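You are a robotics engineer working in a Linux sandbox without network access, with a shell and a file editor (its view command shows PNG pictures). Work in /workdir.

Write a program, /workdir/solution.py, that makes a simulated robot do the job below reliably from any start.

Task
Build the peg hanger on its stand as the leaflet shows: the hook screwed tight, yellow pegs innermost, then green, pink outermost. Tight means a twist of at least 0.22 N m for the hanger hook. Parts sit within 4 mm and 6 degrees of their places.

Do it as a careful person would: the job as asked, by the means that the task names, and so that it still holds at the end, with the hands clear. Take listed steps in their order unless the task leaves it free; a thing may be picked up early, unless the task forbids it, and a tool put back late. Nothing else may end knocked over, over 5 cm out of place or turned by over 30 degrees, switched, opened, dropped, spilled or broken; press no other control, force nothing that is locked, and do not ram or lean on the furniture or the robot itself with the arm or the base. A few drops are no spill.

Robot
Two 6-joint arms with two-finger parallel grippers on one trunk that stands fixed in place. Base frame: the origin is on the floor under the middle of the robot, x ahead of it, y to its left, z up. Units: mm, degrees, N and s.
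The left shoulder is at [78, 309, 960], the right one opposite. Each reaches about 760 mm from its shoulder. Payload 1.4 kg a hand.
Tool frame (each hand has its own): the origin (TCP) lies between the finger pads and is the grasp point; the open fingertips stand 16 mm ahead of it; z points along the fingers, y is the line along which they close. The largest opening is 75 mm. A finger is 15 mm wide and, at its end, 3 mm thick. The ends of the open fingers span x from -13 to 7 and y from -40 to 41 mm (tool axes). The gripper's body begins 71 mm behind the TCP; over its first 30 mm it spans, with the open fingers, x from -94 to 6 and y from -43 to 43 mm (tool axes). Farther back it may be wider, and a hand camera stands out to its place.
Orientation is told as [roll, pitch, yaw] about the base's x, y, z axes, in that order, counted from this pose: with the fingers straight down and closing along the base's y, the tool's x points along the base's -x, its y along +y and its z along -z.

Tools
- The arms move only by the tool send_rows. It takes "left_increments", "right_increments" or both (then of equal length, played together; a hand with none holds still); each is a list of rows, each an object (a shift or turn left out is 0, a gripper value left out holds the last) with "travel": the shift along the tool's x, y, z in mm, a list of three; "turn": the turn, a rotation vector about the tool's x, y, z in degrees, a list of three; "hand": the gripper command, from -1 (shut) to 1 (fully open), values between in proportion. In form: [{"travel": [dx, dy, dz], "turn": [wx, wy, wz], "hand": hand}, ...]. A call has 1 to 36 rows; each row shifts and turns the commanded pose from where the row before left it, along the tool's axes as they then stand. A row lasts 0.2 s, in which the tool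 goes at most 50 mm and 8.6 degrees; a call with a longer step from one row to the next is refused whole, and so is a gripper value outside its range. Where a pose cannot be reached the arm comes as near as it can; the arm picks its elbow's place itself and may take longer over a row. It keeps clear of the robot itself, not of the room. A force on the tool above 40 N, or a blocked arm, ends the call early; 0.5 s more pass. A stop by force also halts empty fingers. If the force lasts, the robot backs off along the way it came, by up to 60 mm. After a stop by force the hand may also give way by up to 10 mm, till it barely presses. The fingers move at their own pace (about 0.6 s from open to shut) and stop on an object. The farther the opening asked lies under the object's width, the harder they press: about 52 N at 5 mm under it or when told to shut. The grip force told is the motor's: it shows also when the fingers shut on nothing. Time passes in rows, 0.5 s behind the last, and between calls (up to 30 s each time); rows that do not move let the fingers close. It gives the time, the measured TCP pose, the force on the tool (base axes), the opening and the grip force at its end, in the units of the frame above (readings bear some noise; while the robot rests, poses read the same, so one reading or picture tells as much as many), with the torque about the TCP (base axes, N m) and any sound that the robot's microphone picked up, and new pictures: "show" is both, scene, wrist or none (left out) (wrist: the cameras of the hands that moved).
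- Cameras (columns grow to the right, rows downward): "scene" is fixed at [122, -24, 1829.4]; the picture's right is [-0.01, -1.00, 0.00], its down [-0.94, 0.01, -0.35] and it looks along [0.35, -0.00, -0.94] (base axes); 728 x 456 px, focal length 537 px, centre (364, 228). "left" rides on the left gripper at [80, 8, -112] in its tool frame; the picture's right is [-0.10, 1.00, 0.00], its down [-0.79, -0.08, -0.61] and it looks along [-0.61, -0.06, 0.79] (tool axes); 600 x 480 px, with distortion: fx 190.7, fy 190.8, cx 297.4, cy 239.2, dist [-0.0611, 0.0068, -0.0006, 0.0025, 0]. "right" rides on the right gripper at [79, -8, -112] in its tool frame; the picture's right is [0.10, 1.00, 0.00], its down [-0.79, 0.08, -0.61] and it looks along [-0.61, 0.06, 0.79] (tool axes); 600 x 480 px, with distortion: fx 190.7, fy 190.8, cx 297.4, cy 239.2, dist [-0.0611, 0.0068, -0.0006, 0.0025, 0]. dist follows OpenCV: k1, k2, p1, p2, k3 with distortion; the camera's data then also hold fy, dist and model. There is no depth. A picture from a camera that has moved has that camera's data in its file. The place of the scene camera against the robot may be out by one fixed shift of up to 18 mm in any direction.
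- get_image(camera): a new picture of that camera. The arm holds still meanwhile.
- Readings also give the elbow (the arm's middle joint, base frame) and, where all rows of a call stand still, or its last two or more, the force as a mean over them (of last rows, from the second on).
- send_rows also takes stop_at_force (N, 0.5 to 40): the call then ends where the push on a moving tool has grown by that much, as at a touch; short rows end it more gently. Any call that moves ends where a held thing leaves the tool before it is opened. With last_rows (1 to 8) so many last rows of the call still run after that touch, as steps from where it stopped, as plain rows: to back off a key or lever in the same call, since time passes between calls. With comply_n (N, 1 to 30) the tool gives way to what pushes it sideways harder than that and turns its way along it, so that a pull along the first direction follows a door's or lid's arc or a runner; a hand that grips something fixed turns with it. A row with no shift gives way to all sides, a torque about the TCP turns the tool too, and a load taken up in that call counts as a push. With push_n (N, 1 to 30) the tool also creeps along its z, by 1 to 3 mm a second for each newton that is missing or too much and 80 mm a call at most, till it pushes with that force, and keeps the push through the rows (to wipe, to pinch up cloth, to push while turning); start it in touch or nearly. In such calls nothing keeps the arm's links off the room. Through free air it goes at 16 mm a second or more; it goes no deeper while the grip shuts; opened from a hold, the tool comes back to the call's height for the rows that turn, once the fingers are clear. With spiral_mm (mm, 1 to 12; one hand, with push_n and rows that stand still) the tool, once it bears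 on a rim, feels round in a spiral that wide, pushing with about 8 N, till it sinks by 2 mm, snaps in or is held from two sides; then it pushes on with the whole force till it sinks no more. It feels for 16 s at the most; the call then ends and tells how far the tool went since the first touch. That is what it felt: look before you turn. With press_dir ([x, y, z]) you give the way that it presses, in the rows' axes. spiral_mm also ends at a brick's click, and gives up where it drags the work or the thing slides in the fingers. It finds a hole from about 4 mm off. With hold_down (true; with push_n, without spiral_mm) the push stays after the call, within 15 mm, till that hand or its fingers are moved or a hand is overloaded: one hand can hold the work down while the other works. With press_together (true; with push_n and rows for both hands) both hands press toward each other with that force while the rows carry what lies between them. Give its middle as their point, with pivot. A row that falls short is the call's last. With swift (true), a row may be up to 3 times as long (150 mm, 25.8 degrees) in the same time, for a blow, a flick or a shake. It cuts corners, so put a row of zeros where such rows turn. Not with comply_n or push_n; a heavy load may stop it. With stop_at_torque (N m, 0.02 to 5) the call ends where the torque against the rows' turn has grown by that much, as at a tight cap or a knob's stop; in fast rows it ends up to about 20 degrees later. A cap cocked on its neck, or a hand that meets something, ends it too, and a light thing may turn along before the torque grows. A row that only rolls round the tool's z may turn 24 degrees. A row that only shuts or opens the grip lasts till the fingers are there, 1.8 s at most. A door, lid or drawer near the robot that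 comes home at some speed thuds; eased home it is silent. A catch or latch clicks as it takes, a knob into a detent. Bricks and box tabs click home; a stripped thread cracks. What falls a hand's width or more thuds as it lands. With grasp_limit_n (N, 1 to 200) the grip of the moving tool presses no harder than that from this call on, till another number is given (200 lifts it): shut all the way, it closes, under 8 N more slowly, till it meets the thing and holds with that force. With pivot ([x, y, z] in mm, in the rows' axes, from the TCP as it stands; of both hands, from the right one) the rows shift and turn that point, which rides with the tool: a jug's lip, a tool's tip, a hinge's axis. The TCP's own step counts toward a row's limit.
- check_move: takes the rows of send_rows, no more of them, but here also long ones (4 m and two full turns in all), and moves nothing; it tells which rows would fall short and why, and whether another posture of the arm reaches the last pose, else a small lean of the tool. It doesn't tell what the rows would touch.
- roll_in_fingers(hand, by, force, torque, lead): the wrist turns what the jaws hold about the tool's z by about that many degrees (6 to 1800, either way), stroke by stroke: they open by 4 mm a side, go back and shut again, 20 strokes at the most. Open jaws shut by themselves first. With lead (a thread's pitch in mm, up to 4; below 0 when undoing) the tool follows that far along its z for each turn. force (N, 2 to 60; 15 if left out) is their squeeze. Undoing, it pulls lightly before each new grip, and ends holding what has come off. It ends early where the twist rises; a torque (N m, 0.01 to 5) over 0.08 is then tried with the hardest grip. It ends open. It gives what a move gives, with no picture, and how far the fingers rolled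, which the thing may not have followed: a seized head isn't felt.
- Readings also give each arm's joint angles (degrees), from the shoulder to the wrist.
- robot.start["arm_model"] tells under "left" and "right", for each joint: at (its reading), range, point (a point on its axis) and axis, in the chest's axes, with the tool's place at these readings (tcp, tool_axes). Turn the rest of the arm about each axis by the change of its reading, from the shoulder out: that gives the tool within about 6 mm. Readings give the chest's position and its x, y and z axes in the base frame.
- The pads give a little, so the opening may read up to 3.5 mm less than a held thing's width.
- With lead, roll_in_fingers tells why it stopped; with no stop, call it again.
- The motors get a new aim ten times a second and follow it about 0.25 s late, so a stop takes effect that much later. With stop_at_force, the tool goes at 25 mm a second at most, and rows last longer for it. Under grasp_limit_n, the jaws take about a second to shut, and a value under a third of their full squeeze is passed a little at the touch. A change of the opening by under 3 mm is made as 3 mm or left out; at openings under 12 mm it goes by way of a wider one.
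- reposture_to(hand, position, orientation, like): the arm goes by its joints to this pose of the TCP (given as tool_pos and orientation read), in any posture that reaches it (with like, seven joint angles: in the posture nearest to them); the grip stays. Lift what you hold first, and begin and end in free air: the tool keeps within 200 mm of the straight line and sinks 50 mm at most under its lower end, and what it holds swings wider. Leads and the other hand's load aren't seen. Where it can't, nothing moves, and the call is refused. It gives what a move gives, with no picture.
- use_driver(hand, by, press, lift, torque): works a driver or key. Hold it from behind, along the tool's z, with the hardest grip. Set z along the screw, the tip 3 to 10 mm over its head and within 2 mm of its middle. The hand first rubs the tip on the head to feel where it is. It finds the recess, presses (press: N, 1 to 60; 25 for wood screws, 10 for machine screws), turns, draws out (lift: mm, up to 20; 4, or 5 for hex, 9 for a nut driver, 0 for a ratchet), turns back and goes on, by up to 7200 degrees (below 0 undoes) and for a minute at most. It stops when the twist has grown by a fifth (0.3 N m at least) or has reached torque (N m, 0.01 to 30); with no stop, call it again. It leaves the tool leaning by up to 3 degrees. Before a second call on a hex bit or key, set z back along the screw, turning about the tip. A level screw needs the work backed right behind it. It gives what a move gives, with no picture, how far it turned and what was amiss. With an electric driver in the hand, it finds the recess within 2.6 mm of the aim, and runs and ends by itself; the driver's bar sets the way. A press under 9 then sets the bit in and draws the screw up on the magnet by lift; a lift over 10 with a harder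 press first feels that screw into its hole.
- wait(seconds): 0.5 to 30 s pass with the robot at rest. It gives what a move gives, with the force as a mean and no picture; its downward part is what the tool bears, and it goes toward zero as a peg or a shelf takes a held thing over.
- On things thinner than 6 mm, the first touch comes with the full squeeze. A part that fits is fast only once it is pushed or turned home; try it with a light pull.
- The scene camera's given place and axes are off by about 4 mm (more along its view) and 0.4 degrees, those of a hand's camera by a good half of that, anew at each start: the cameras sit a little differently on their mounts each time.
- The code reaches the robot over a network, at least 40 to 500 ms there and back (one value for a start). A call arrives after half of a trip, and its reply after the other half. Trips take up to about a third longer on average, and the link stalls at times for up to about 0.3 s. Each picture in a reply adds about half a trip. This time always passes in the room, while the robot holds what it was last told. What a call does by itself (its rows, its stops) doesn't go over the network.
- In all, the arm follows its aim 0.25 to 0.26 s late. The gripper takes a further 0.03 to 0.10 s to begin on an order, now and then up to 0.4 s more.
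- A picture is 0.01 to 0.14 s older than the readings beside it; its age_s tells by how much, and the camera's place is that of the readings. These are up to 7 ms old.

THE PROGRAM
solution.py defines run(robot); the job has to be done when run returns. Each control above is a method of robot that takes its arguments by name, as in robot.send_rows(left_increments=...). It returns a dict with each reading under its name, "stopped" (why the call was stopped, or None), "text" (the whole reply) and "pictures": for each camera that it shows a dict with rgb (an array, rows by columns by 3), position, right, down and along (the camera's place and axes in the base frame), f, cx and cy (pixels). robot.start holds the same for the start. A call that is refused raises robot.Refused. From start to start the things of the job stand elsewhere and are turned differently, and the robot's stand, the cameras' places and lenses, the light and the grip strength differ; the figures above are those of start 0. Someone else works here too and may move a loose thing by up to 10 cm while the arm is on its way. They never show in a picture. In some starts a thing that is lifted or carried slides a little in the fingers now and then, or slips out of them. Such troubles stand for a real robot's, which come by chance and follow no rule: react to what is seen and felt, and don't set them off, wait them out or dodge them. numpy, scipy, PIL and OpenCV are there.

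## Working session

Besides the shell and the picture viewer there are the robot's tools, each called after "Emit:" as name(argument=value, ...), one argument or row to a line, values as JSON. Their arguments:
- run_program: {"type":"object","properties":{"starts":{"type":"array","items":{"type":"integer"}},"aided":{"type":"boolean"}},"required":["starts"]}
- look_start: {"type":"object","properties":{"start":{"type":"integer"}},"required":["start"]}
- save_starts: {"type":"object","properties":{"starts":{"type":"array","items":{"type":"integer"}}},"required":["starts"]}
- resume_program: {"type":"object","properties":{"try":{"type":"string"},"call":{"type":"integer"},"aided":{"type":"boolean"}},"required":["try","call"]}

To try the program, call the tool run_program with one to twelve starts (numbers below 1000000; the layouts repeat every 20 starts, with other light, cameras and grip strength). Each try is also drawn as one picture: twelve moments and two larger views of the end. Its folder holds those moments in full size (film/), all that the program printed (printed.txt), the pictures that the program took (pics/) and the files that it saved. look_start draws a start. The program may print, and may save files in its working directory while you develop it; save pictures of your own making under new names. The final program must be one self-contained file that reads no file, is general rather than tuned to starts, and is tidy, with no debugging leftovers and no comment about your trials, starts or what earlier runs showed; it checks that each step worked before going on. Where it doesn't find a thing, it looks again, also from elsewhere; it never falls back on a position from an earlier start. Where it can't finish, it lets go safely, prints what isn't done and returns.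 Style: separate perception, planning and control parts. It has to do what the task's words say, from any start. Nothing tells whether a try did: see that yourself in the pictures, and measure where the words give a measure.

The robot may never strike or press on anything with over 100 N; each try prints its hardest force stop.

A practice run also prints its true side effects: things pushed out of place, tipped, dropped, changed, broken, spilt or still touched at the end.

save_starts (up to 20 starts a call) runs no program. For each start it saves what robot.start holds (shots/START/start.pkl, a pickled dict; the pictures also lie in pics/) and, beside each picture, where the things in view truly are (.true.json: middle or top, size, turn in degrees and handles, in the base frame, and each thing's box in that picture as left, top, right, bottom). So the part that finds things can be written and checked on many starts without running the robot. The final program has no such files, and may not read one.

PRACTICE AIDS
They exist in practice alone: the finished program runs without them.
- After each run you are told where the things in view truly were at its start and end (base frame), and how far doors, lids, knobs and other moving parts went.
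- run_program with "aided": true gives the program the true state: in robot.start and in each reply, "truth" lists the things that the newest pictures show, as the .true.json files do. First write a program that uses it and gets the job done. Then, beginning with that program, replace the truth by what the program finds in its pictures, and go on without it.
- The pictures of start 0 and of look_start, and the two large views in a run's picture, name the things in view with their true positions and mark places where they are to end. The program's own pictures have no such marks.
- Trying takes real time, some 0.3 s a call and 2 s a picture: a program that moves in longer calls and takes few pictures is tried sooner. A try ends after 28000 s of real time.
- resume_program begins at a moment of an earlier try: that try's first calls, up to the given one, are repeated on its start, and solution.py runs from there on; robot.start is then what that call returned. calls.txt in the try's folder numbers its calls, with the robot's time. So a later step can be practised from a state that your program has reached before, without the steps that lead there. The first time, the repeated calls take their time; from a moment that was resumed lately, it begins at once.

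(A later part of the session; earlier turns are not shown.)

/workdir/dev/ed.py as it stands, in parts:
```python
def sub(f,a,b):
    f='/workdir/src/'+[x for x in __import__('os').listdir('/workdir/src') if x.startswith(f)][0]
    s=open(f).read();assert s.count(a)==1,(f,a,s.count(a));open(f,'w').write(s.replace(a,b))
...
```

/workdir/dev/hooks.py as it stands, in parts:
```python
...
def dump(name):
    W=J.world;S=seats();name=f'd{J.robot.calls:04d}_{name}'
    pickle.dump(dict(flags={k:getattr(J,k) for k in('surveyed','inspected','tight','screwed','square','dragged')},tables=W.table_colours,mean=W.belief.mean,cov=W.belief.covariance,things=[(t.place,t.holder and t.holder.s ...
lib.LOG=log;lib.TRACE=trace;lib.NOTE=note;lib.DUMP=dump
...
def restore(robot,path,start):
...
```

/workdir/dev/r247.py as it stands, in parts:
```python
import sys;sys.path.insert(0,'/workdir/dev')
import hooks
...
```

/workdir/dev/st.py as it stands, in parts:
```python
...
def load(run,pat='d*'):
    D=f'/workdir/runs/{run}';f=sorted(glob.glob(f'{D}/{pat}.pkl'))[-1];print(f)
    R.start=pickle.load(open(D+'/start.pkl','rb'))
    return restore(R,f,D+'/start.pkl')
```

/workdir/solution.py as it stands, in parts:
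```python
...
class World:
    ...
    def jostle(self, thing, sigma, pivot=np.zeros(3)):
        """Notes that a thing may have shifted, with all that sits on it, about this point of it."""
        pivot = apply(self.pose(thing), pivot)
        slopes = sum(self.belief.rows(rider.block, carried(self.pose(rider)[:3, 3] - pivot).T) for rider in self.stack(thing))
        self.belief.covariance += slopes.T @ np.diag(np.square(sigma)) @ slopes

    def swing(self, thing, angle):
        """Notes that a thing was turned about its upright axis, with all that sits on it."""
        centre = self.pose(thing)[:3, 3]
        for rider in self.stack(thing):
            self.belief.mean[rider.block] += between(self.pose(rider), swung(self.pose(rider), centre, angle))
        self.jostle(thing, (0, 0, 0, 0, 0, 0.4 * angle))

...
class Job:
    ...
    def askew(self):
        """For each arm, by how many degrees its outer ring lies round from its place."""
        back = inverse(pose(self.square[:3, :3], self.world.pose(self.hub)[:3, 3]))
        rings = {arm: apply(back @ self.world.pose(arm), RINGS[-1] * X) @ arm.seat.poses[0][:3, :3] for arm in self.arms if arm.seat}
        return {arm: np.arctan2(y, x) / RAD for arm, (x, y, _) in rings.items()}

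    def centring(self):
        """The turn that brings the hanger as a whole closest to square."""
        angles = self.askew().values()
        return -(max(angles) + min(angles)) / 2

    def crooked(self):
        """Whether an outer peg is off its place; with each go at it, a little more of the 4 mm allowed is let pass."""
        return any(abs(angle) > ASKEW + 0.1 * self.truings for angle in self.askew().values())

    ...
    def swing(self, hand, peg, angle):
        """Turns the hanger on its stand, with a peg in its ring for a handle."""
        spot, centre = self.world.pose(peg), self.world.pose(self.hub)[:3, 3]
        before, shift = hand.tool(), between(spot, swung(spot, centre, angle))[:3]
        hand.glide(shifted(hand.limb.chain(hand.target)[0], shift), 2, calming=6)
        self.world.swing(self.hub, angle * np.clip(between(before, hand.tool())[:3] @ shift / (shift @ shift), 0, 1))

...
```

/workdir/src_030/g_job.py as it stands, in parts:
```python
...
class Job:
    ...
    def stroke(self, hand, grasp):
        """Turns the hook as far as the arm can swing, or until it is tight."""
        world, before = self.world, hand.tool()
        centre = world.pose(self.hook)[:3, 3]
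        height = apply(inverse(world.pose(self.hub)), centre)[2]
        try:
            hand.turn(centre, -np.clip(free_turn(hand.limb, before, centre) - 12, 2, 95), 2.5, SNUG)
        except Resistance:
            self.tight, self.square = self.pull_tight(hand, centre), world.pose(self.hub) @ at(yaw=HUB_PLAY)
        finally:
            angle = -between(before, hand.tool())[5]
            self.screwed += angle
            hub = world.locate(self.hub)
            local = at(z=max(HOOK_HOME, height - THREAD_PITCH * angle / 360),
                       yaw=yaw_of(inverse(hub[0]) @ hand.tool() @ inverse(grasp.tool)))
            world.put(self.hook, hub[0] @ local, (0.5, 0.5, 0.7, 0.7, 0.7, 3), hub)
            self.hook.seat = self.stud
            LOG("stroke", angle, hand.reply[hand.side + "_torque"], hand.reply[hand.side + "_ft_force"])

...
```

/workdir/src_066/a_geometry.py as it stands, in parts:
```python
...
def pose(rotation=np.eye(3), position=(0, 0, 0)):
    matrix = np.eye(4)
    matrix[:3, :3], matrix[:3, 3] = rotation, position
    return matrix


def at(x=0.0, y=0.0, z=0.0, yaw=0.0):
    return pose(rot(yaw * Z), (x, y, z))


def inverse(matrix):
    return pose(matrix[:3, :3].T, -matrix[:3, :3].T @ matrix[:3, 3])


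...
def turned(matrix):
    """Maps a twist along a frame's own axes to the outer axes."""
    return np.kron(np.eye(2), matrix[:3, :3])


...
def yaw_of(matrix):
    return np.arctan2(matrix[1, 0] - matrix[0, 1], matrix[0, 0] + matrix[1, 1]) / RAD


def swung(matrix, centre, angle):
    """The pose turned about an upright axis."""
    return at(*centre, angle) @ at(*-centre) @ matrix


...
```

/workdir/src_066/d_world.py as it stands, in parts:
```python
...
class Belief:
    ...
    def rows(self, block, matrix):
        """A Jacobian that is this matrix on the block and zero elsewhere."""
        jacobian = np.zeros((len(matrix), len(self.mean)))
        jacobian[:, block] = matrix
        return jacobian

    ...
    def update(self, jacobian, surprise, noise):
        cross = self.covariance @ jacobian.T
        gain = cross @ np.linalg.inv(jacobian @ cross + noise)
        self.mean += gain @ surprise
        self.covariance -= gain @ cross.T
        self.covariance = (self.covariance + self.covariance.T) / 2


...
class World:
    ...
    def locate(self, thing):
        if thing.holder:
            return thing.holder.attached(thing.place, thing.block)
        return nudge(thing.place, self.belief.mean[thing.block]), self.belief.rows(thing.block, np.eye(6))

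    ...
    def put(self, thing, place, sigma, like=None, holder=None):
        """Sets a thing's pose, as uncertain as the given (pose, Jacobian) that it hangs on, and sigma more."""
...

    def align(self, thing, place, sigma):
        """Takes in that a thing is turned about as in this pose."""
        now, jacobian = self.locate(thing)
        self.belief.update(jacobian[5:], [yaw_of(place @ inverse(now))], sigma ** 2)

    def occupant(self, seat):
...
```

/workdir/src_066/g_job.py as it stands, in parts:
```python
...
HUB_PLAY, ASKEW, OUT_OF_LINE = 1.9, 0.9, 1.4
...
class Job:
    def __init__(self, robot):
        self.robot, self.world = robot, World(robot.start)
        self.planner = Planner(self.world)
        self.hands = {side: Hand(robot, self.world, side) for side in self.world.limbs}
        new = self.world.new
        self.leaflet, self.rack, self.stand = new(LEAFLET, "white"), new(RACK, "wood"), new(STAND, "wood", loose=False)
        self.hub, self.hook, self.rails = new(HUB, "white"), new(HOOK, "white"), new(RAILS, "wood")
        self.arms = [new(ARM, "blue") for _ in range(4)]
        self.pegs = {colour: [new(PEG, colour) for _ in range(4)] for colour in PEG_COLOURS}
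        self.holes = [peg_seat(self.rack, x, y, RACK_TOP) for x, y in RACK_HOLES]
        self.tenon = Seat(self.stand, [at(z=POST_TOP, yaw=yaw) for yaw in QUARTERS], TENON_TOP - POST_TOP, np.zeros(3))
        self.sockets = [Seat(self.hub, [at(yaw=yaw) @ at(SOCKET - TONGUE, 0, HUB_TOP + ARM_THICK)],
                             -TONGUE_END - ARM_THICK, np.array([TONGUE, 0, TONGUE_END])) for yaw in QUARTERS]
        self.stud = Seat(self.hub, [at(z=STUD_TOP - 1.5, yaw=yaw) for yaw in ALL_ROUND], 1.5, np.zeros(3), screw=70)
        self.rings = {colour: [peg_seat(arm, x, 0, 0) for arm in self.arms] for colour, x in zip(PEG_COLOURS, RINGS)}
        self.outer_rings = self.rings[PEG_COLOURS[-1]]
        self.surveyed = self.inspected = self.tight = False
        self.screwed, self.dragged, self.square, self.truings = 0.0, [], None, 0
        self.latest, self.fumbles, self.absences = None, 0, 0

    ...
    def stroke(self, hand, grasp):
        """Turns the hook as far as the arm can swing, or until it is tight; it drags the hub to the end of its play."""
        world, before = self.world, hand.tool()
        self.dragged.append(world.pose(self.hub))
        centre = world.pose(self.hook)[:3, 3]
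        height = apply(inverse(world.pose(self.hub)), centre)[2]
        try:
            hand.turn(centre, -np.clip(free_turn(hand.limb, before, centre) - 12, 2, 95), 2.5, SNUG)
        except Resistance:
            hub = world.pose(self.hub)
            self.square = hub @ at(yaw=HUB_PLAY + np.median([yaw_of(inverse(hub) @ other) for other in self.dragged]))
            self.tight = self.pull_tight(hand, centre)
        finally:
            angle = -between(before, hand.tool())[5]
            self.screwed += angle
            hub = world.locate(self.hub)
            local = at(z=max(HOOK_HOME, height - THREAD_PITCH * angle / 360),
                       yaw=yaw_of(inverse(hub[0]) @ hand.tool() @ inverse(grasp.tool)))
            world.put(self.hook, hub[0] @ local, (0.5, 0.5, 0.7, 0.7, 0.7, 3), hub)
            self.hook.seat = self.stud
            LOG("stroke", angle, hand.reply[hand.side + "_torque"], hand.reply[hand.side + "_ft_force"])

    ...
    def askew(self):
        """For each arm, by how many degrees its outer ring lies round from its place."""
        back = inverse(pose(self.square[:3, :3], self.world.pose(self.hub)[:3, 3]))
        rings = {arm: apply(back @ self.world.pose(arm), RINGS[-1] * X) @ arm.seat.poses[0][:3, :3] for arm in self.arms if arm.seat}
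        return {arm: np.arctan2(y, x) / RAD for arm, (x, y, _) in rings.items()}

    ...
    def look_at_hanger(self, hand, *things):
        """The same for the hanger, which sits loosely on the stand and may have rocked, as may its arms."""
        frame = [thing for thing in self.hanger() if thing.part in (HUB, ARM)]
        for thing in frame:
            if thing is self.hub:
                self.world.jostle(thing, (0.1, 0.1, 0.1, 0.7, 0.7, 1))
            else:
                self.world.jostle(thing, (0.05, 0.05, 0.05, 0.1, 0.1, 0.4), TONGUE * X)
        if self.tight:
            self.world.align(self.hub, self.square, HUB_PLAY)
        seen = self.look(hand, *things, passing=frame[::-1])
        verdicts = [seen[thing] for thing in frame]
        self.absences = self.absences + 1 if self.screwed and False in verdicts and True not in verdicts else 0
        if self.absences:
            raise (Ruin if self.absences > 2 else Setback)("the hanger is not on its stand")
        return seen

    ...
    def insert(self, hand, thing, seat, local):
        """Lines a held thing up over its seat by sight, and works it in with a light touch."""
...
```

```bash
cd /workdir; cat > /tmp/e1.py <<'E'
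import sys;sys.path.insert(0,'/workdir/dev')
from ed import *
sub('d_','''    def align(self, thing, place, sigma):
        """Takes in that a thing is turned about as in this pose."""
        now, jacobian = self.locate(thing)
        self.belief.update(jacobian[5:], [yaw_of(place @ inverse(now))], sigma ** 2)
''','''    def align(self, thing, base, sigma):
        """Takes in that a thing is turned about as its base is."""
        (place, of_thing), (frame, of_base) = self.locate(thing), self.locate(base)
        self.belief.update((of_thing - of_base)[5:], [yaw_of(frame @ inverse(place))], sigma ** 2)

    def orient(self, thing, yaw, witness):
        """Sets a thing's yaw, which then keeps step with a well-seen witness's whenever the belief as a whole turns."""
        place, jacobian = self.locate(thing)
        jacobian[5] = self.belief.rows(witness.block, np.eye(6))[5]
        self.put(thing, swung(place, place[:3, 3], yaw - yaw_of(place)), np.zeros(6), (place, jacobian))
''')
sub('g_','self.screwed, self.dragged, self.square, self.truings = 0.0, [], None, 0','self.screwed, self.dragged, self.truings = 0.0, [], 0')
sub('g_','''        """Turns the hook as far as the arm can swing, or until it is tight; it drags the hub to the end of its play."""''',
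'''        """Turns the hook as far as the arm can swing, or until it is tight.

        The hook drags the hub to the end of its play, which tells how the tenon under it is turned.
        """''')
sub('g_','''            self.square = hub @ at(yaw=HUB_PLAY + np.median([yaw_of(inverse(hub) @ other) for other in self.dragged]))
''','''            end = yaw_of(hub) + np.median([yaw_of(inverse(hub) @ other) for other in self.dragged])
            world.orient(self.stand, end + HUB_PLAY, self.rack)
''')
sub('g_','back = inverse(pose(self.square[:3, :3], self.world.pose(self.hub)[:3, 3]))','back = inverse(at(*self.world.pose(self.hub)[:3, 3], yaw_of(self.world.pose(self.stand))))')
sub('g_','self.world.align(self.hub, self.square, HUB_PLAY)','self.world.align(self.hub, self.stand, HUB_PLAY)')
E
python3 /tmp/e1.py; sed -i "s/'screwed','square','dragged'/'screwed','dragged'/" dev/hooks.py; grep -n "def yaw_of" -A6 src/a_geometry.py; grep -n "def swung" -A6 src/a_geometry.py; grep -n "def at(" -A4 src/a_geometry.py; grep -n "def nudge" -A6 src/a_geometry.py; cat dev/lib.py | head -20; ls runs/063_start247 | head -80
```

```text
93:def yaw_of(matrix):
94-    return np.arctan2(matrix[1, 0] - matrix[0, 1], matrix[0, 0] + matrix[1, 1]) / RAD
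95-
96-
97-def swung(matrix, centre, angle):
98-    """The pose turned about an upright axis."""
99-    return at(*centre, angle) @ at(*-centre) @ matrix
97:def swung(matrix, centre, angle):
98-    """The pose turned about an upright axis."""
99-    return at(*centre, angle) @ at(*-centre) @ matrix
100-
101-
102-def lean(matrix):
103-    """Degrees between a pose's z axis and the vertical."""
35:def at(x=0.0, y=0.0, z=0.0, yaw=0.0):
36-    return pose(rot(yaw * Z), (x, y, z))
37-
38-
39-def inverse(matrix):
47:def nudge(matrix, twist):
48-    return pose(rot(twist[3:]) @ matrix[:3, :3], matrix[:3, 3] + twist[:3])
49-
50-
51-def shifted(matrix, shift):
52-    return pose(matrix[:3, :3], matrix[:3, 3] + shift)
53-
"""loads the source pieces into one namespace"""
import glob,sys,pickle,time
for _f in sorted(glob.glob('/workdir/src/[a-z]_*.py')):
    exec(compile(open(_f).read(),_f,'exec'),globals())
np.set_printoptions(suppress=True,linewidth=200,precision=2)
def overlay(view,items,sc=2,crop=None,screens=()):
    im=cv2.resize(view.image.astype(np.uint8),None,fx=sc,fy=sc,interpolation=cv2.INTER_CUBIC)
    for it in items:
        part,M=it[:2];col=it[2] if len(it)>2 else (255,0,0)
        pts=Matcher(view,part,'blue',[s for s in screens if not(s[0] is part.body and np.allclose(s[1],M,atol=12))]).features(M).points
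        for p in view.project(apply(M,pts)):cv2.circle(im,tuple(np.round(((p+.5)*sc-.5)*16).astype(int)),11,col,-1,cv2.LINE_AA,4)
    if view.camera!='scene':im=im[::-1,::-1]
    if crop:im=im[crop[1]*sc:crop[3]*sc,crop[0]*sc:crop[2]*sc]
    return np.ascontiguousarray(im)
def tile(ims,cols,out):
    from PIL import Image
    h=max(i.shape[0] for i in ims);w=max(i.shape[1] for i in ims);W=np.zeros((h*((len(ims)+cols-1)//cols),w*cols,3),np.uint8)
    for i,m in enumerate(ims):W[i//cols*h:i//cols*h+m.shape[0],i%cols*w:i%cols*w+m.shape[1]]=m
    Image.fromarray(W).save(out)
def yawof(M):return np.degrees(np.arctan2(M[1,0],M[0,0]))
calls.txt
d0000_find_the_parts_1.pkl
d0023_put_the_hub_on_the_stand_1.pkl
d0046_put_the_arms_into_the_hub_1.pkl
d0063_put_the_arms_into_the_hub_2.pkl
d0087_put_the_arms_into_the_hub_3.pkl
d0113_put_the_arms_into_the_hub_4.pkl
d0130_put_the_arms_into_the_hub_5.pkl
d0156_put_the_arms_into_the_hub_6.pkl
d0179_put_the_arms_into_the_hub_7.pkl
d0203_check_the_arms_1.pkl
d0213_put_the_hook_on_the_hub_1.pkl
d0242_screw_the_hook_tight_1.pkl
d0442_hang_the_yellow_pegs_1.pkl
d0474_hang_the_yellow_pegs_2.pkl
d0506_hang_the_yellow_pegs_3.pkl
d0534_hang_the_yellow_pegs_4.pkl
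d0565_hang_the_green_pegs_1.pkl
d0596_hang_the_green_pegs_2.pkl
d0622_hang_the_green_pegs_3.pkl
d0648_hang_the_green_pegs_4.pkl
d0676_hang_the_pink_pegs_1.pkl
d0705_hang_the_pink_pegs_2.pkl
d0732_hang_the_pink_pegs_3.pkl
d0755_hang_the_pink_pegs_4.pkl
d0780_hang_the_pink_pegs_5.pkl
d0809_check_the_hanger_1.pkl
d0821_set_the_hanger_square_1.pkl
d0852_check_the_hanger_2.pkl
film
film.png
log.txt
pics
printed.txt
solution.py
start.pkl
v001.pkl
v002.pkl
v003.pkl
v004.pkl
v005.pkl
v006.pkl
v007.pkl
v008.pkl
v009.pkl
v010.pkl
v011.pkl
v012.pkl
v013.pkl
v014.pkl
v015.pkl
v016.pkl
v017.pkl
v018.pkl
v019.pkl
v020.pkl
v021.pkl
v022.pkl
v023.pkl
v024.pkl
v025.pkl
v026.pkl
v027.pkl
v028.pkl
v029.pkl
v030.pkl
v031.pkl
v032.pkl
v033.pkl
v034.pkl
v035.pkl
v036.pkl
v037.pkl
v038.pkl
v039.pkl
v040.pkl
v041.pkl
v042.pkl
v043.pkl
v044.pkl
```

```bash
cd /workdir; cat > /tmp/t12.py <<'E'
import sys,os;sys.path.insert(0,'/workdir/dev')
os.chdir('/tmp')
import hooks
from hooks import *
import glob
for r in ('063_start247','063_start236'):
    d='/workdir/runs/'+r+'/'
    class R:
        Refused=Exception
        start=pickle.load(open(d+'start.pkl','rb'))
    f=sorted(glob.glob(d+'d0*yellow*.pkl'))[1]
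    J=restore(R,f,d+'start.pkl');W=J.world
    print('before',W.pose(J.stand)[:3,3],yaw_of(W.pose(J.stand)),yaw_of(J.square),yaw_of(W.pose(J.hub)),np.sqrt(np.diag(W.belief.covariance)[J.stand.block]))
    W.orient(J.stand,yaw_of(J.square),J.rack)
    print('after',W.pose(J.stand)[:3,3],yaw_of(W.pose(J.stand)),np.sqrt(np.diag(W.belief.covariance)[J.stand.block]),np.linalg.eigvalsh(W.belief.covariance).min())
    print(np.array(list(J.askew().values())),J.centring(),J.crooked())
    W.jostle(J.hub,(0,0,0,0,0,1));W.swing(J.hub,2)
    for i in range(3):
        W.align(J.hub,J.stand,HUB_PLAY);print(yaw_of(W.pose(J.hub)),yaw_of(W.pose(J.stand)),yaw_of(W.pose(J.rack)))
E
python3 /tmp/t12.py; python3 dev/build.py; grep -n "LOG\|DUMP\|TRACE\|NOTE\|self.square\b" solution.py; python3 -c "import solution"; python3 -m pyflakes solution.py 2>&1 | head; cp solution.py solution_067.py; rm -rf src_067; cp -r src src_067; diff solution_066.py solution_067.py
```

```text
before [533.33  -1.49 739.95] 42.97128565747726 -45.15224070049123 -44.92172733395968 [1.84 2.4  0.28 0.08 0.1  0.66]
after [533.33  -1.49 739.95] -45.152240700491234 [1.84 2.4  0.28 0.08 0.1  0.26] -7.975069031979918e-16
[ 0.56 -0.29  0.33  0.07] -0.1334487077504338 False
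-43.65881594429907 -45.14709238299332 -0.18376437723516717
-44.027800080371314 -45.14451474227346 -0.18118674733357168
-44.24935063860276 -45.14296703961152 -0.17963905117403278
before [530.31  -0.54 739.78] -46.76990087514047 -45.308692881117565 -44.65941661815419 [2.96 2.78 0.28 0.08 0.11 0.45]
after [530.31  -0.54 739.78] -45.30869288111756 [2.96 2.78 0.28 0.08 0.11 0.27] -2.1590571586275143e-15
[0.78 0.28 0.46 0.69] -0.5275256607348593 False
-43.533584259237955 -45.30154925496281 -0.2345930293604994
-43.971417155254855 -45.29797118553004 -0.23101500386891782
-44.23436248859259 -45.295822336583456 -0.22886618131585382
/workdir/solution.py 2603 lines; longest 139
python3.13: No module named pyflakes
1239,1242c1239,1248
<     def align(self, thing, place, sigma):
<         """Takes in that a thing is turned about as in this pose."""
<         now, jacobian = self.locate(thing)
<         self.belief.update(jacobian[5:], [yaw_of(place @ inverse(now))], sigma ** 2)
---
>     def align(self, thing, base, sigma):
>         """Takes in that a thing is turned about as its base is."""
>         (place, of_thing), (frame, of_base) = self.locate(thing), self.locate(base)
>         self.belief.update((of_thing - of_base)[5:], [yaw_of(frame @ inverse(place))], sigma ** 2)
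> 
>     def orient(self, thing, yaw, witness):
>         """Sets a thing's yaw, which then keeps step with a well-seen witness's whenever the belief as a whole turns."""
>         place, jacobian = self.locate(thing)
>         jacobian[5] = self.belief.rows(witness.block, np.eye(6))[5]
>         self.put(thing, swung(place, place[:3, 3], yaw - yaw_of(place)), np.zeros(6), (place, jacobian))
1962c1968
<         self.screwed, self.dragged, self.square, self.truings = 0.0, [], None, 0
---
>         self.screwed, self.dragged, self.truings = 0.0, [], 0
2132c2138,2141
<         """Turns the hook as far as the arm can swing, or until it is tight; it drags the hub to the end of its play."""
---
>         """Turns the hook as far as the arm can swing, or until it is tight.
> 
>         The hook drags the hub to the end of its play, which tells how the tenon under it is turned.
>         """
2141c2150,2151
<             self.square = hub @ at(yaw=HUB_PLAY + np.median([yaw_of(inverse(hub) @ other) for other in self.dragged]))
---
>             end = yaw_of(hub) + np.median([yaw_of(inverse(hub) @ other) for other in self.dragged])
>             world.orient(self.stand, end + HUB_PLAY, self.rack)
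2166c2176
<         back = inverse(pose(self.square[:3, :3], self.world.pose(self.hub)[:3, 3]))
---
>         back = inverse(at(*self.world.pose(self.hub)[:3, 3], yaw_of(self.world.pose(self.stand))))
2348c2358
<             self.world.align(self.hub, self.square, HUB_PLAY)
---
>             self.world.align(self.hub, self.stand, HUB_PLAY)
```

Emit:
run_program(
  starts=[260,261,262,263,264,265,266,267,268,269,270,279],
)

```text
start 260: the program ran to its end; ended at 2103 s after 754 calls; force stops 0; side effects: none; picture: runs/068_start260/film.png
truly, at the start (base frame, mm): hanger hub middle [551.0, 158.0, 765.0], turned -94.0 degrees; hanger arm middle [414.0, 295.0, 761.0], turned -74.0 degrees; hanger arm middle [462.0, 308.0, 761.0], turned -74.0 degrees; hanger arm middle [510.0, 322.0, 761.0], turned -74.0 degrees; hanger arm middle [558.0, 336.0, 761.0], turned -74.0 degrees; hanging peg middle [510.0, -369.0, 797.0], turned -90.0 degrees; hanging peg middle [460.0, -231.0, 797.0], turned -90.0 degrees; hanging peg middle [460.0, -369.0, 797.0], turned -90.0 degrees; hanging peg middle [560.0, -369.0, 797.0], turned -90.0 degrees; hanging peg middle [460.0, -323.0, 797.0], turned -90.0 degrees; hanging peg middle [510.0, -277.0, 797.0], turned -90.0 degrees; hanging peg middle [560.0, -231.0, 797.0], turned -90.0 degrees; hanging peg middle [510.0, -231.0, 797.0], turned -90.0 degrees; hanging peg middle [560.0, -277.0, 797.0], turned -90.0 degrees; hanging peg middle [560.0, -323.0, 797.0], turned -90.0 degrees; hanging peg middle [460.0, -277.0, 797.0], turned -90.0 degrees
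truly, at the end (base frame, mm): hanger hub middle [535.0, 0.0, 850.0], turned -135.0 degrees; hanger arm middle [473.0, 62.0, 848.0], turned 135.0 degrees; hanger arm middle [598.0, 61.0, 848.0], turned 45.0 degrees; hanger arm middle [596.0, -63.0, 848.0], turned -46.0 degrees; hanger arm middle [472.0, -62.0, 848.0], turned -136.0 degrees; hanging peg middle [487.0, 48.0, 830.0], turned -105.0 degrees; hanging peg middle [584.0, 47.0, 830.0], turned -92.0 degrees; hanging peg middle [486.0, -47.0, 830.0], turned -73.0 degrees; hanging peg middle [583.0, -49.0, 830.0], turned -102.0 degrees; hanging peg middle [459.0, 76.0, 830.0], turned -107.0 degrees; hanging peg middle [458.0, -75.0, 830.0], turned -15.0 degrees; hanging peg middle [611.0, -78.0, 830.0], turned -58.0 degrees; hanging peg middle [612.0, 76.0, 830.0], turned -115.0 degrees; hanging peg middle [430.0, 105.0, 830.0], turned -120.0 degrees; hanging peg middle [638.0, -106.0, 830.0], turned -136.0 degrees; hanging peg middle [640.0, 104.0, 830.0], turned -90.0 degrees

start 261: the program ran to its end; ended at 2072 s after 762 calls; force stops 0; side effects: none; picture: runs/068_start261/film.png
truly, at the start (base frame, mm): hanger hub middle [725.0, 240.0, 765.0], turned -89.0 degrees; hanger arm middle [396.0, 242.0, 761.0], turned -86.0 degrees; hanger arm middle [446.0, 246.0, 761.0], turned -86.0 degrees; hanger arm middle [496.0, 250.0, 761.0], turned -86.0 degrees; hanger arm middle [545.0, 254.0, 761.0], turned -86.0 degrees; hanging peg middle [510.0, -369.0, 797.0], turned -90.0 degrees; hanging peg middle [460.0, -231.0, 797.0], turned -90.0 degrees; hanging peg middle [460.0, -369.0, 797.0], turned -90.0 degrees; hanging peg middle [560.0, -369.0, 797.0], turned -90.0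 degrees; hanging peg middle [460.0, -323.0, 797.0], turned -90.0 degrees; hanging peg middle [510.0, -277.0, 797.0], turned -90.0 degrees; hanging peg middle [560.0, -231.0, 797.0], turned -90.0 degrees; hanging peg middle [510.0, -231.0, 797.0], turned -90.0 degrees; hanging peg middle [560.0, -277.0, 797.0], turned -90.0 degrees; hanging peg middle [560.0, -323.0, 797.0], turned -90.0 degrees; hanging peg middle [460.0, -277.0, 797.0], turned -90.0 degrees
truly, at the end (base frame, mm): hanger hub middle [536.0, 0.0, 850.0], turned -135.0 degrees; hanger arm middle [473.0, 62.0, 848.0], turned 136.0 degrees; hanger arm middle [598.0, 62.0, 848.0], turned 45.0 degrees; hanger arm middle [473.0, -62.0, 848.0], turned -135.0 degrees; hanger arm middle [597.0, -63.0, 848.0], turned -45.0 degrees; hanging peg middle [583.0, -49.0, 830.0], turned -87.0 degrees; hanging peg middle [585.0, 48.0, 830.0], turned -92.0 degrees; hanging peg middle [487.0, 48.0, 830.0], turned -76.0 degrees; hanging peg middle [487.0, -47.0, 830.0], turned -120.0 degrees; hanging peg middle [612.0, -77.0, 830.0], turned -28.0 degrees; hanging peg middle [459.0, 76.0, 830.0], turned -59.0 degrees; hanging peg middle [459.0, -76.0, 830.0], turned -62.0 degrees; hanging peg middle [613.0, 77.0, 830.0], turned -107.0 degrees; hanging peg middle [431.0, -104.0, 830.0], turned -123.0 degrees; hanging peg middle [640.0, -106.0, 830.0], turned -45.0 degrees; hanging peg middle [641.0, 105.0, 830.0], turned -107.0 degrees

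start 262: the program ran to its end; ended at 2570 s after 877 calls; force stops 0; side effects: none; picture: runs/068_start262/film.png
truly, at the start (base frame, mm): hanger hub middle [744.0, 202.0, 765.0], turned -117.0 degrees; hanger arm middle [415.0, 226.0, 761.0], turned -90.0 degrees; hanger arm middle [465.0, 226.0, 761.0], turned -90.0 degrees; hanger arm middle [515.0, 226.0, 761.0], turned -90.0 degrees; hanger arm middle [565.0, 226.0, 761.0], turned -90.0 degrees; hanging peg middle [510.0, -369.0, 797.0], turned -90.0 degrees; hanging peg middle [460.0, -231.0, 797.0], turned -90.0 degrees; hanging peg middle [460.0, -369.0, 797.0], turned -90.0 degrees; hanging peg middle [560.0, -369.0, 797.0], turned -90.0 degrees; hanging peg middle [460.0, -323.0, 797.0], turned -90.0 degrees; hanging peg middle [510.0, -277.0, 797.0], turned -90.0 degrees; hanging peg middle [560.0, -231.0, 797.0], turned -90.0 degrees; hanging peg middle [510.0, -231.0, 797.0], turned -90.0 degrees; hanging peg middle [560.0, -277.0, 797.0], turned -90.0 degrees; hanging peg middle [560.0, -323.0, 797.0], turned -90.0 degrees; hanging peg middle [460.0, -277.0, 797.0], turned -90.0 degrees
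truly, at the end (base frame, mm): hanger hub middle [535.0, 0.0, 850.0], turned -135.0 degrees; hanger arm middle [473.0, -62.0, 848.0], turned -135.0 degrees; hanger arm middle [598.0, 62.0, 848.0], turned 45.0 degrees; hanger arm middle [598.0, -62.0, 848.0], turned -45.0 degrees; hanger arm middle [474.0, 63.0, 848.0], turned 134.0 degrees; hanging peg middle [583.0, -47.0, 830.0], turned -77.0 degrees; hanging peg middle [584.0, 48.0, 830.0], turned -98.0 degrees; hanging peg middle [487.0, 49.0, 830.0], turned -86.0 degrees; hanging peg middle [486.0, -47.0, 830.0], turned -124.0 degrees; hanging peg middle [459.0, 77.0, 830.0], turned -29.0 degrees; hanging peg middle [611.0, -76.0, 830.0], turned -62.0 degrees; hanging peg middle [459.0, -76.0, 830.0], turned -60.0 degrees; hanging peg middle [612.0, 76.0, 830.0], turned -134.0 degrees; hanging peg middle [430.0, -103.0, 830.0], turned -74.0 degrees; hanging peg middle [641.0, -105.0, 830.0], turned -107.0 degrees; hanging peg middle [641.0, 105.0, 830.0], turned -104.0 degrees

start 263: the program ran to its end; ended at 2613 s after 973 calls; force stops 0; side effects: none; picture: runs/068_start263/film.png
truly, at the start (base frame, mm): hanger hub middle [666.0, 200.0, 765.0], turned -71.0 degrees; hanger arm middle [395.0, 251.0, 761.0], turned -81.0 degrees; hanger arm middle [444.0, 259.0, 761.0], turned -81.0 degrees; hanger arm middle [494.0, 266.0, 761.0], turned -81.0 degrees; hanger arm middle [543.0, 274.0, 761.0], turned -81.0 degrees; hanging peg middle [510.0, -369.0, 797.0], turned -90.0 degrees; hanging peg middle [460.0, -231.0, 797.0], turned -90.0 degrees; hanging peg middle [460.0, -369.0, 797.0], turned -90.0 degrees; hanging peg middle [560.0, -369.0, 797.0], turned -90.0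 degrees; hanging peg middle [460.0, -323.0, 797.0], turned -90.0 degrees; hanging peg middle [510.0, -277.0, 797.0], turned -90.0 degrees; hanging peg middle [560.0, -231.0, 797.0], turned -90.0 degrees; hanging peg middle [510.0, -231.0, 797.0], turned -90.0 degrees; hanging peg middle [560.0, -277.0, 797.0], turned -90.0 degrees; hanging peg middle [560.0, -323.0, 797.0], turned -90.0 degrees; hanging peg middle [460.0, -277.0, 797.0], turned -90.0 degrees
truly, at the end (base frame, mm): hanger hub middle [535.0, 0.0, 850.0], turned -136.0 degrees; hanger arm middle [474.0, 63.0, 848.0], turned 134.0 degrees; hanger arm middle [597.0, 62.0, 848.0], turned 45.0 degrees; hanger arm middle [597.0, -63.0, 848.0], turned -46.0 degrees; hanger arm middle [472.0, -62.0, 848.0], turned -136.0 degrees; hanging peg middle [582.0, -50.0, 830.0], turned -62.0 degrees; hanging peg middle [583.0, 47.0, 830.0], turned -91.0 degrees; hanging peg middle [487.0, 49.0, 830.0], turned -88.0 degrees; hanging peg middle [485.0, -48.0, 830.0], turned -123.0 degrees; hanging peg middle [457.0, -76.0, 830.0], turned -138.0 degrees; hanging peg middle [610.0, -78.0, 830.0], turned -92.0 degrees; hanging peg middle [461.0, 78.0, 830.0], turned -45.0 degrees; hanging peg middle [611.0, 76.0, 830.0], turned -119.0 degrees; hanging peg middle [433.0, 107.0, 830.0], turned -45.0 degrees; hanging peg middle [638.0, -106.0, 830.0], turned -46.0 degrees; hanging peg middle [639.0, 104.0, 830.0], turned -108.0 degrees

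start 264: the program ran to its end; ended at 2225 s after 766 calls; force stops 0; side effects: none; picture: runs/068_start264/film.png
truly, at the start (base frame, mm): hanger hub middle [689.0, 192.0, 765.0], turned -118.0 degrees; hanger arm middle [410.0, 333.0, 761.0], turned -123.0 degrees; hanger arm middle [452.0, 305.0, 761.0], turned -123.0 degrees; hanger arm middle [494.0, 278.0, 761.0], turned -123.0 degrees; hanger arm middle [535.0, 251.0, 761.0], turned -123.0 degrees; hanging peg middle [510.0, -369.0, 797.0], turned -90.0 degrees; hanging peg middle [460.0, -231.0, 797.0], turned -90.0 degrees; hanging peg middle [460.0, -369.0, 797.0], turned -90.0 degrees; hanging peg middle [560.0, -369.0, 797.0], turned -90.0 degrees; hanging peg middle [460.0, -323.0, 797.0], turned -90.0 degrees; hanging peg middle [510.0, -277.0, 797.0], turned -90.0 degrees; hanging peg middle [560.0, -231.0, 797.0], turned -90.0 degrees; hanging peg middle [510.0, -231.0, 797.0], turned -90.0 degrees; hanging peg middle [560.0, -277.0, 797.0], turned -90.0 degrees; hanging peg middle [560.0, -323.0, 797.0], turned -90.0 degrees; hanging peg middle [460.0, -277.0, 797.0], turned -90.0 degrees
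truly, at the end (base frame, mm): hanger hub middle [535.0, 0.0, 850.0], turned -135.0 degrees; hanger arm middle [596.0, -63.0, 848.0], turned -46.0 degrees; hanger arm middle [472.0, -61.0, 848.0], turned -135.0 degrees; hanger arm middle [598.0, 62.0, 848.0], turned 45.0 degrees; hanger arm middle [473.0, 62.0, 848.0], turned 135.0 degrees; hanging peg middle [487.0, 48.0, 830.0], turned -72.0 degrees; hanging peg middle [584.0, 47.0, 830.0], turned -91.0 degrees; hanging peg middle [486.0, -47.0, 830.0], turned -91.0 degrees; hanging peg middle [583.0, -49.0, 830.0], turned -63.0 degrees; hanging peg middle [458.0, -75.0, 830.0], turned -74.0 degrees; hanging peg middle [611.0, -77.0, 830.0], turned -76.0 degrees; hanging peg middle [458.0, 76.0, 830.0], turned -42.0 degrees; hanging peg middle [612.0, 75.0, 830.0], turned -118.0 degrees; hanging peg middle [430.0, -103.0, 830.0], turned -104.0 degrees; hanging peg middle [639.0, -106.0, 830.0], turned -47.0 degrees; hanging peg middle [641.0, 103.0, 830.0], turned -104.0 degrees

start 265: the program ran to its end; ended at 2064 s after 776 calls; force stops 0; side effects: none; picture: runs/068_start265/film.png
truly, at the start (base frame, mm): hanger hub middle [651.0, 237.0, 765.0], turned -115.0 degrees; hanger arm middle [398.0, 186.0, 761.0], turned -54.0 degrees; hanger arm middle [438.0, 216.0, 761.0], turned -54.0 degrees; hanger arm middle [479.0, 245.0, 761.0], turned -54.0 degrees; hanger arm middle [519.0, 275.0, 761.0], turned -54.0 degrees; hanging peg middle [510.0, -369.0, 797.0], turned -90.0 degrees; hanging peg middle [460.0, -231.0, 797.0], turned -90.0 degrees; hanging peg middle [460.0, -369.0, 797.0], turned -90.0 degrees; hanging peg middle [560.0, -369.0, 797.0], turned -90.0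 degrees; hanging peg middle [460.0, -323.0, 797.0], turned -90.0 degrees; hanging peg middle [510.0, -277.0, 797.0], turned -90.0 degrees; hanging peg middle [560.0, -231.0, 797.0], turned -90.0 degrees; hanging peg middle [510.0, -231.0, 797.0], turned -90.0 degrees; hanging peg middle [560.0, -277.0, 797.0], turned -90.0 degrees; hanging peg middle [560.0, -323.0, 797.0], turned -90.0 degrees; hanging peg middle [460.0, -277.0, 797.0], turned -90.0 degrees
truly, at the end (base frame, mm): hanger hub middle [535.0, 0.0, 850.0], turned -134.0 degrees; hanger arm middle [473.0, -62.0, 848.0], turned -135.0 degrees; hanger arm middle [596.0, 63.0, 848.0], turned 46.0 degrees; hanger arm middle [597.0, -62.0, 848.0], turned -45.0 degrees; hanger arm middle [471.0, 61.0, 848.0], turned 136.0 degrees; hanging peg middle [583.0, -48.0, 830.0], turned -42.0 degrees; hanging peg middle [582.0, 48.0, 830.0], turned -92.0 degrees; hanging peg middle [486.0, 47.0, 830.0], turned -75.0 degrees; hanging peg middle [486.0, -48.0, 830.0], turned -121.0 degrees; hanging peg middle [457.0, 75.0, 830.0], turned -28.0 degrees; hanging peg middle [612.0, -77.0, 830.0], turned -106.0 degrees; hanging peg middle [458.0, -76.0, 830.0], turned -61.0 degrees; hanging peg middle [610.0, 77.0, 830.0], turned -103.0 degrees; hanging peg middle [640.0, -105.0, 830.0], turned -107.0 degrees; hanging peg middle [428.0, 103.0, 830.0], turned -120.0 degrees; hanging peg middle [638.0, 106.0, 830.0], turned -83.0 degrees

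start 266: the program ran to its end; ended at 2121 s after 793 calls; force stops 0; side effects: none; picture: runs/068_start266/film.png
truly, at the start (base frame, mm): hanger hub middle [682.0, 204.0, 765.0], turned -54.0 degrees; hanger arm middle [413.0, 324.0, 761.0], turned -80.0 degrees; hanger arm middle [462.0, 332.0, 761.0], turned -80.0 degrees; hanger arm middle [511.0, 341.0, 761.0], turned -80.0 degrees; hanger arm middle [561.0, 349.0, 761.0], turned -80.0 degrees; hanging peg middle [510.0, -369.0, 797.0], turned -90.0 degrees; hanging peg middle [460.0, -231.0, 797.0], turned -90.0 degrees; hanging peg middle [460.0, -369.0, 797.0], turned -90.0 degrees; hanging peg middle [560.0, -369.0, 797.0], turned -90.0 degrees; hanging peg middle [460.0, -323.0, 797.0], turned -90.0 degrees; hanging peg middle [510.0, -277.0, 797.0], turned -90.0 degrees; hanging peg middle [560.0, -231.0, 797.0], turned -90.0 degrees; hanging peg middle [510.0, -231.0, 797.0], turned -90.0 degrees; hanging peg middle [560.0, -277.0, 797.0], turned -90.0 degrees; hanging peg middle [560.0, -323.0, 797.0], turned -90.0 degrees; hanging peg middle [460.0, -277.0, 797.0], turned -90.0 degrees
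truly, at the end (base frame, mm): hanger hub middle [535.0, 0.0, 850.0], turned -135.0 degrees; hanger arm middle [597.0, 62.0, 848.0], turned 45.0 degrees; hanger arm middle [473.0, 63.0, 848.0], turned 135.0 degrees; hanger arm middle [596.0, -63.0, 848.0], turned -46.0 degrees; hanger arm middle [472.0, -61.0, 848.0], turned -136.0 degrees; hanging peg middle [486.0, -46.0, 830.0], turned -110.0 degrees; hanging peg middle [584.0, 48.0, 830.0], turned -93.0 degrees; hanging peg middle [487.0, 49.0, 830.0], turned -72.0 degrees; hanging peg middle [583.0, -49.0, 830.0], turned -93.0 degrees; hanging peg middle [458.0, -75.0, 830.0], turned -136.0 degrees; hanging peg middle [459.0, 77.0, 830.0], turned -27.0 degrees; hanging peg middle [610.0, -76.0, 830.0], turned -109.0 degrees; hanging peg middle [612.0, 77.0, 830.0], turned -135.0 degrees; hanging peg middle [638.0, -106.0, 830.0], turned -62.0 degrees; hanging peg middle [429.0, -103.0, 830.0], turned -123.0 degrees; hanging peg middle [640.0, 104.0, 830.0], turned -107.0 degrees

start 267: the program ran to its end; ended at 2228 s after 832 calls; force stops 0; side effects: none; picture: runs/068_start267/film.png
truly, at the start (base frame, mm): hanger hub middle [668.0, 192.0, 765.0], turned -52.0 degrees; hanger arm middle [408.0, 336.0, 761.0], turned -118.0 degrees; hanger arm middle [452.0, 312.0, 761.0], turned -118.0 degrees; hanger arm middle [496.0, 288.0, 761.0], turned -118.0 degrees; hanger arm middle [540.0, 265.0, 761.0], turned -118.0 degrees; hanging peg middle [510.0, -369.0, 797.0], turned -90.0 degrees; hanging peg middle [460.0, -231.0, 797.0], turned -90.0 degrees; hanging peg middle [460.0, -369.0, 797.0], turned -90.0 degrees; hanging peg middle [560.0, -369.0, 797.0], turned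 -90.0 degrees; hanging peg middle [460.0, -323.0, 797.0], turned -90.0 degrees; hanging peg middle [510.0, -277.0, 797.0], turned -90.0 degrees; hanging peg middle [560.0, -231.0, 797.0], turned -90.0 degrees; hanging peg middle [510.0, -231.0, 797.0], turned -90.0 degrees; hanging peg middle [560.0, -277.0, 797.0], turned -90.0 degrees; hanging peg middle [560.0, -323.0, 797.0], turned -90.0 degrees; hanging peg middle [460.0, -277.0, 797.0], turned -90.0 degrees
truly, at the end (base frame, mm): hanger hub middle [535.0, 0.0, 850.0], turned -135.0 degrees; hanger arm middle [473.0, -62.0, 848.0], turned -135.0 degrees; hanger arm middle [472.0, 62.0, 848.0], turned 135.0 degrees; hanger arm middle [596.0, -63.0, 848.0], turned -46.0 degrees; hanger arm middle [597.0, 62.0, 848.0], turned 45.0 degrees; hanging peg middle [486.0, -48.0, 830.0], turned -89.0 degrees; hanging peg middle [583.0, 48.0, 830.0], turned -92.0 degrees; hanging peg middle [486.0, 49.0, 830.0], turned -78.0 degrees; hanging peg middle [582.0, -49.0, 830.0], turned -92.0 degrees; hanging peg middle [458.0, 77.0, 830.0], turned -91.0 degrees; hanging peg middle [459.0, -77.0, 830.0], turned -1.0 degrees; hanging peg middle [610.0, -77.0, 830.0], turned -105.0 degrees; hanging peg middle [611.0, 77.0, 830.0], turned -136.0 degrees; hanging peg middle [430.0, -105.0, 830.0], turned -135.0 degrees; hanging peg middle [637.0, -106.0, 830.0], turned -120.0 degrees; hanging peg middle [639.0, 105.0, 830.0], turned -91.0 degrees

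start 268: the program ran to its end; ended at 2292 s after 747 calls; force stops 0; side effects: none; picture: runs/068_start268/film.png
truly, at the start (base frame, mm): hanger hub middle [698.0, 226.0, 765.0], turned -108.0 degrees; hanger arm middle [379.0, 240.0, 761.0], turned -67.0 degrees; hanger arm middle [425.0, 260.0, 761.0], turned -67.0 degrees; hanger arm middle [471.0, 279.0, 761.0], turned -67.0 degrees; hanger arm middle [517.0, 299.0, 761.0], turned -67.0 degrees; hanging peg middle [510.0, -369.0, 797.0], turned -90.0 degrees; hanging peg middle [460.0, -231.0, 797.0], turned -90.0 degrees; hanging peg middle [460.0, -369.0, 797.0], turned -90.0 degrees; hanging peg middle [560.0, -369.0, 797.0], turned -90.0 degrees; hanging peg middle [460.0, -323.0, 797.0], turned -90.0 degrees; hanging peg middle [510.0, -277.0, 797.0], turned -90.0 degrees; hanging peg middle [560.0, -231.0, 797.0], turned -90.0 degrees; hanging peg middle [510.0, -231.0, 797.0], turned -90.0 degrees; hanging peg middle [560.0, -277.0, 797.0], turned -90.0 degrees; hanging peg middle [560.0, -323.0, 797.0], turned -90.0 degrees; hanging peg middle [460.0, -277.0, 797.0], turned -90.0 degrees
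truly, at the end (base frame, mm): hanger hub middle [535.0, 0.0, 850.0], turned -135.0 degrees; hanger arm middle [597.0, 62.0, 848.0], turned 45.0 degrees; hanger arm middle [472.0, -61.0, 848.0], turned -135.0 degrees; hanger arm middle [598.0, -61.0, 848.0], turned -44.0 degrees; hanger arm middle [473.0, 63.0, 848.0], turned 135.0 degrees; hanging peg middle [487.0, -47.0, 830.0], turned -73.0 degrees; hanging peg middle [583.0, 48.0, 830.0], turned -89.0 degrees; hanging peg middle [488.0, 49.0, 830.0], turned -66.0 degrees; hanging peg middle [584.0, -47.0, 830.0], turned -90.0 degrees; hanging peg middle [613.0, -75.0, 830.0], turned -29.0 degrees; hanging peg middle [459.0, 78.0, 830.0], turned -13.0 degrees; hanging peg middle [458.0, -76.0, 830.0], turned -47.0 degrees; hanging peg middle [612.0, 76.0, 830.0], turned -104.0 degrees; hanging peg middle [431.0, 107.0, 830.0], turned -79.0 degrees; hanging peg middle [641.0, -103.0, 830.0], turned -91.0 degrees; hanging peg middle [639.0, 105.0, 830.0], turned -91.0 degrees

start 269: the program ran to its end; ended at 2257 s after 858 calls; force stops 0; side effects: none; picture: runs/068_start269/film.png
truly, at the start (base frame, mm): hanger hub middle [718.0, 238.0, 765.0], turned -112.0 degrees; hanger arm middle [402.0, 309.0, 761.0], turned -117.0 degrees; hanger arm middle [446.0, 286.0, 761.0], turned -117.0 degrees; hanger arm middle [491.0, 263.0, 761.0], turned -117.0 degrees; hanger arm middle [535.0, 240.0, 761.0], turned -117.0 degrees; hanging peg middle [510.0, -369.0, 797.0], turned -90.0 degrees; hanging peg middle [460.0, -231.0, 797.0], turned -90.0 degrees; hanging peg middle [460.0, -369.0, 797.0], turned -90.0 degrees; hanging peg middle [560.0, -369.0, 797.0], turned -90.0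 degrees; hanging peg middle [460.0, -323.0, 797.0], turned -90.0 degrees; hanging peg middle [510.0, -277.0, 797.0], turned -90.0 degrees; hanging peg middle [560.0, -231.0, 797.0], turned -90.0 degrees; hanging peg middle [510.0, -231.0, 797.0], turned -90.0 degrees; hanging peg middle [560.0, -277.0, 797.0], turned -90.0 degrees; hanging peg middle [560.0, -323.0, 797.0], turned -90.0 degrees; hanging peg middle [460.0, -277.0, 797.0], turned -90.0 degrees
truly, at the end (base frame, mm): hanger hub middle [535.0, 0.0, 850.0], turned -134.0 degrees; hanger arm middle [597.0, 62.0, 848.0], turned 46.0 degrees; hanger arm middle [597.0, -62.0, 848.0], turned -45.0 degrees; hanger arm middle [472.0, 61.0, 848.0], turned 136.0 degrees; hanger arm middle [474.0, -63.0, 848.0], turned -134.0 degrees; hanging peg middle [486.0, 47.0, 830.0], turned -105.0 degrees; hanging peg middle [583.0, 48.0, 830.0], turned -87.0 degrees; hanging peg middle [488.0, -49.0, 830.0], turned -74.0 degrees; hanging peg middle [584.0, -49.0, 830.0], turned -107.0 degrees; hanging peg middle [459.0, -77.0, 830.0], turned -73.0 degrees; hanging peg middle [458.0, 75.0, 830.0], turned -55.0 degrees; hanging peg middle [611.0, -77.0, 830.0], turned -107.0 degrees; hanging peg middle [611.0, 77.0, 830.0], turned -101.0 degrees; hanging peg middle [431.0, -107.0, 830.0], turned -136.0 degrees; hanging peg middle [640.0, -105.0, 830.0], turned -136.0 degrees; hanging peg middle [639.0, 105.0, 830.0], turned -89.0 degrees

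start 270: the program ran to its end; ended at 2232 s after 829 calls; force stops 0; side effects: none; picture: runs/068_start270/film.png
truly, at the start (base frame, mm): hanger hub middle [536.0, 104.0, 765.0], turned -84.0 degrees; hanger arm middle [394.0, 306.0, 761.0], turned -85.0 degrees; hanger arm middle [444.0, 310.0, 761.0], turned -85.0 degrees; hanger arm middle [493.0, 314.0, 761.0], turned -85.0 degrees; hanger arm middle [543.0, 318.0, 761.0], turned -85.0 degrees; hanging peg middle [510.0, -369.0, 797.0], turned -90.0 degrees; hanging peg middle [460.0, -231.0, 797.0], turned -90.0 degrees; hanging peg middle [460.0, -369.0, 797.0], turned -90.0 degrees; hanging peg middle [560.0, -369.0, 797.0], turned -90.0 degrees; hanging peg middle [460.0, -323.0, 797.0], turned -90.0 degrees; hanging peg middle [510.0, -277.0, 797.0], turned -90.0 degrees; hanging peg middle [560.0, -231.0, 797.0], turned -90.0 degrees; hanging peg middle [510.0, -231.0, 797.0], turned -90.0 degrees; hanging peg middle [560.0, -277.0, 797.0], turned -90.0 degrees; hanging peg middle [560.0, -323.0, 797.0], turned -90.0 degrees; hanging peg middle [460.0, -277.0, 797.0], turned -90.0 degrees
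truly, at the end (base frame, mm): hanger hub middle [535.0, 0.0, 850.0], turned -135.0 degrees; hanger arm middle [597.0, 62.0, 848.0], turned 45.0 degrees; hanger arm middle [472.0, -62.0, 848.0], turned -135.0 degrees; hanger arm middle [472.0, 62.0, 848.0], turned 135.0 degrees; hanger arm middle [597.0, -62.0, 848.0], turned -45.0 degrees; hanging peg middle [487.0, -48.0, 830.0], turned -65.0 degrees; hanging peg middle [584.0, 49.0, 830.0], turned -84.0 degrees; hanging peg middle [487.0, 48.0, 830.0], turned -77.0 degrees; hanging peg middle [584.0, -48.0, 830.0], turned -97.0 degrees; hanging peg middle [611.0, -75.0, 830.0], turned 11.0 degrees; hanging peg middle [458.0, -76.0, 830.0], turned -42.0 degrees; hanging peg middle [458.0, 76.0, 830.0], turned -92.0 degrees; hanging peg middle [612.0, 76.0, 830.0], turned -105.0 degrees; hanging peg middle [430.0, -104.0, 830.0], turned -57.0 degrees; hanging peg middle [639.0, -104.0, 830.0], turned -103.0 degrees; hanging peg middle [640.0, 105.0, 830.0], turned -85.0 degrees

start 279: the program ran to its end; ended at 2245 s after 816 calls; force stops 0; side effects: none; picture: runs/068_start279/film.png
truly, at the start (base frame, mm): hanger hub middle [692.0, 205.0, 765.0], turned -109.0 degrees; hanger arm middle [409.0, 189.0, 761.0], turned -51.0 degrees; hanger arm middle [448.0, 220.0, 761.0], turned -51.0 degrees; hanger arm middle [486.0, 252.0, 761.0], turned -51.0 degrees; hanger arm middle [525.0, 284.0, 761.0], turned -51.0 degrees; hanging peg middle [510.0, -369.0, 797.0], turned -90.0 degrees; hanging peg middle [460.0, -231.0, 797.0], turned -90.0 degrees; hanging peg middle [460.0, -369.0, 797.0], turned -90.0 degrees; hanging peg middle [560.0, -369.0, 797.0], turned -90.0 degrees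; hanging peg middle [460.0, -323.0, 797.0], turned -90.0 degrees; hanging peg middle [510.0, -277.0, 797.0], turned -90.0 degrees; hanging peg middle [560.0, -231.0, 797.0], turned -90.0 degrees; hanging peg middle [510.0, -231.0, 797.0], turned -90.0 degrees; hanging peg middle [560.0, -277.0, 797.0], turned -90.0 degrees; hanging peg middle [560.0, -323.0, 797.0], turned -90.0 degrees; hanging peg middle [460.0, -277.0, 797.0], turned -90.0 degrees
truly, at the end (base frame, mm): hanger hub middle [535.0, 0.0, 850.0], turned -135.0 degrees; hanger arm middle [598.0, 63.0, 848.0], turned 45.0 degrees; hanger arm middle [596.0, -63.0, 848.0], turned -46.0 degrees; hanger arm middle [473.0, -62.0, 848.0], turned -135.0 degrees; hanger arm middle [473.0, 63.0, 848.0], turned 135.0 degrees; hanging peg middle [583.0, -48.0, 830.0], turned -61.0 degrees; hanging peg middle [584.0, 49.0, 830.0], turned -89.0 degrees; hanging peg middle [487.0, 49.0, 830.0], turned -74.0 degrees; hanging peg middle [486.0, -48.0, 830.0], turned -98.0 degrees; hanging peg middle [458.0, 77.0, 830.0], turned -106.0 degrees; hanging peg middle [610.0, -77.0, 830.0], turned -104.0 degrees; hanging peg middle [459.0, -76.0, 830.0], turned -78.0 degrees; hanging peg middle [611.0, 76.0, 830.0], turned -106.0 degrees; hanging peg middle [430.0, -104.0, 830.0], turned -151.0 degrees; hanging peg middle [637.0, -105.0, 830.0], turned -103.0 degrees; hanging peg middle [640.0, 106.0, 830.0], turned -89.0 degrees
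```

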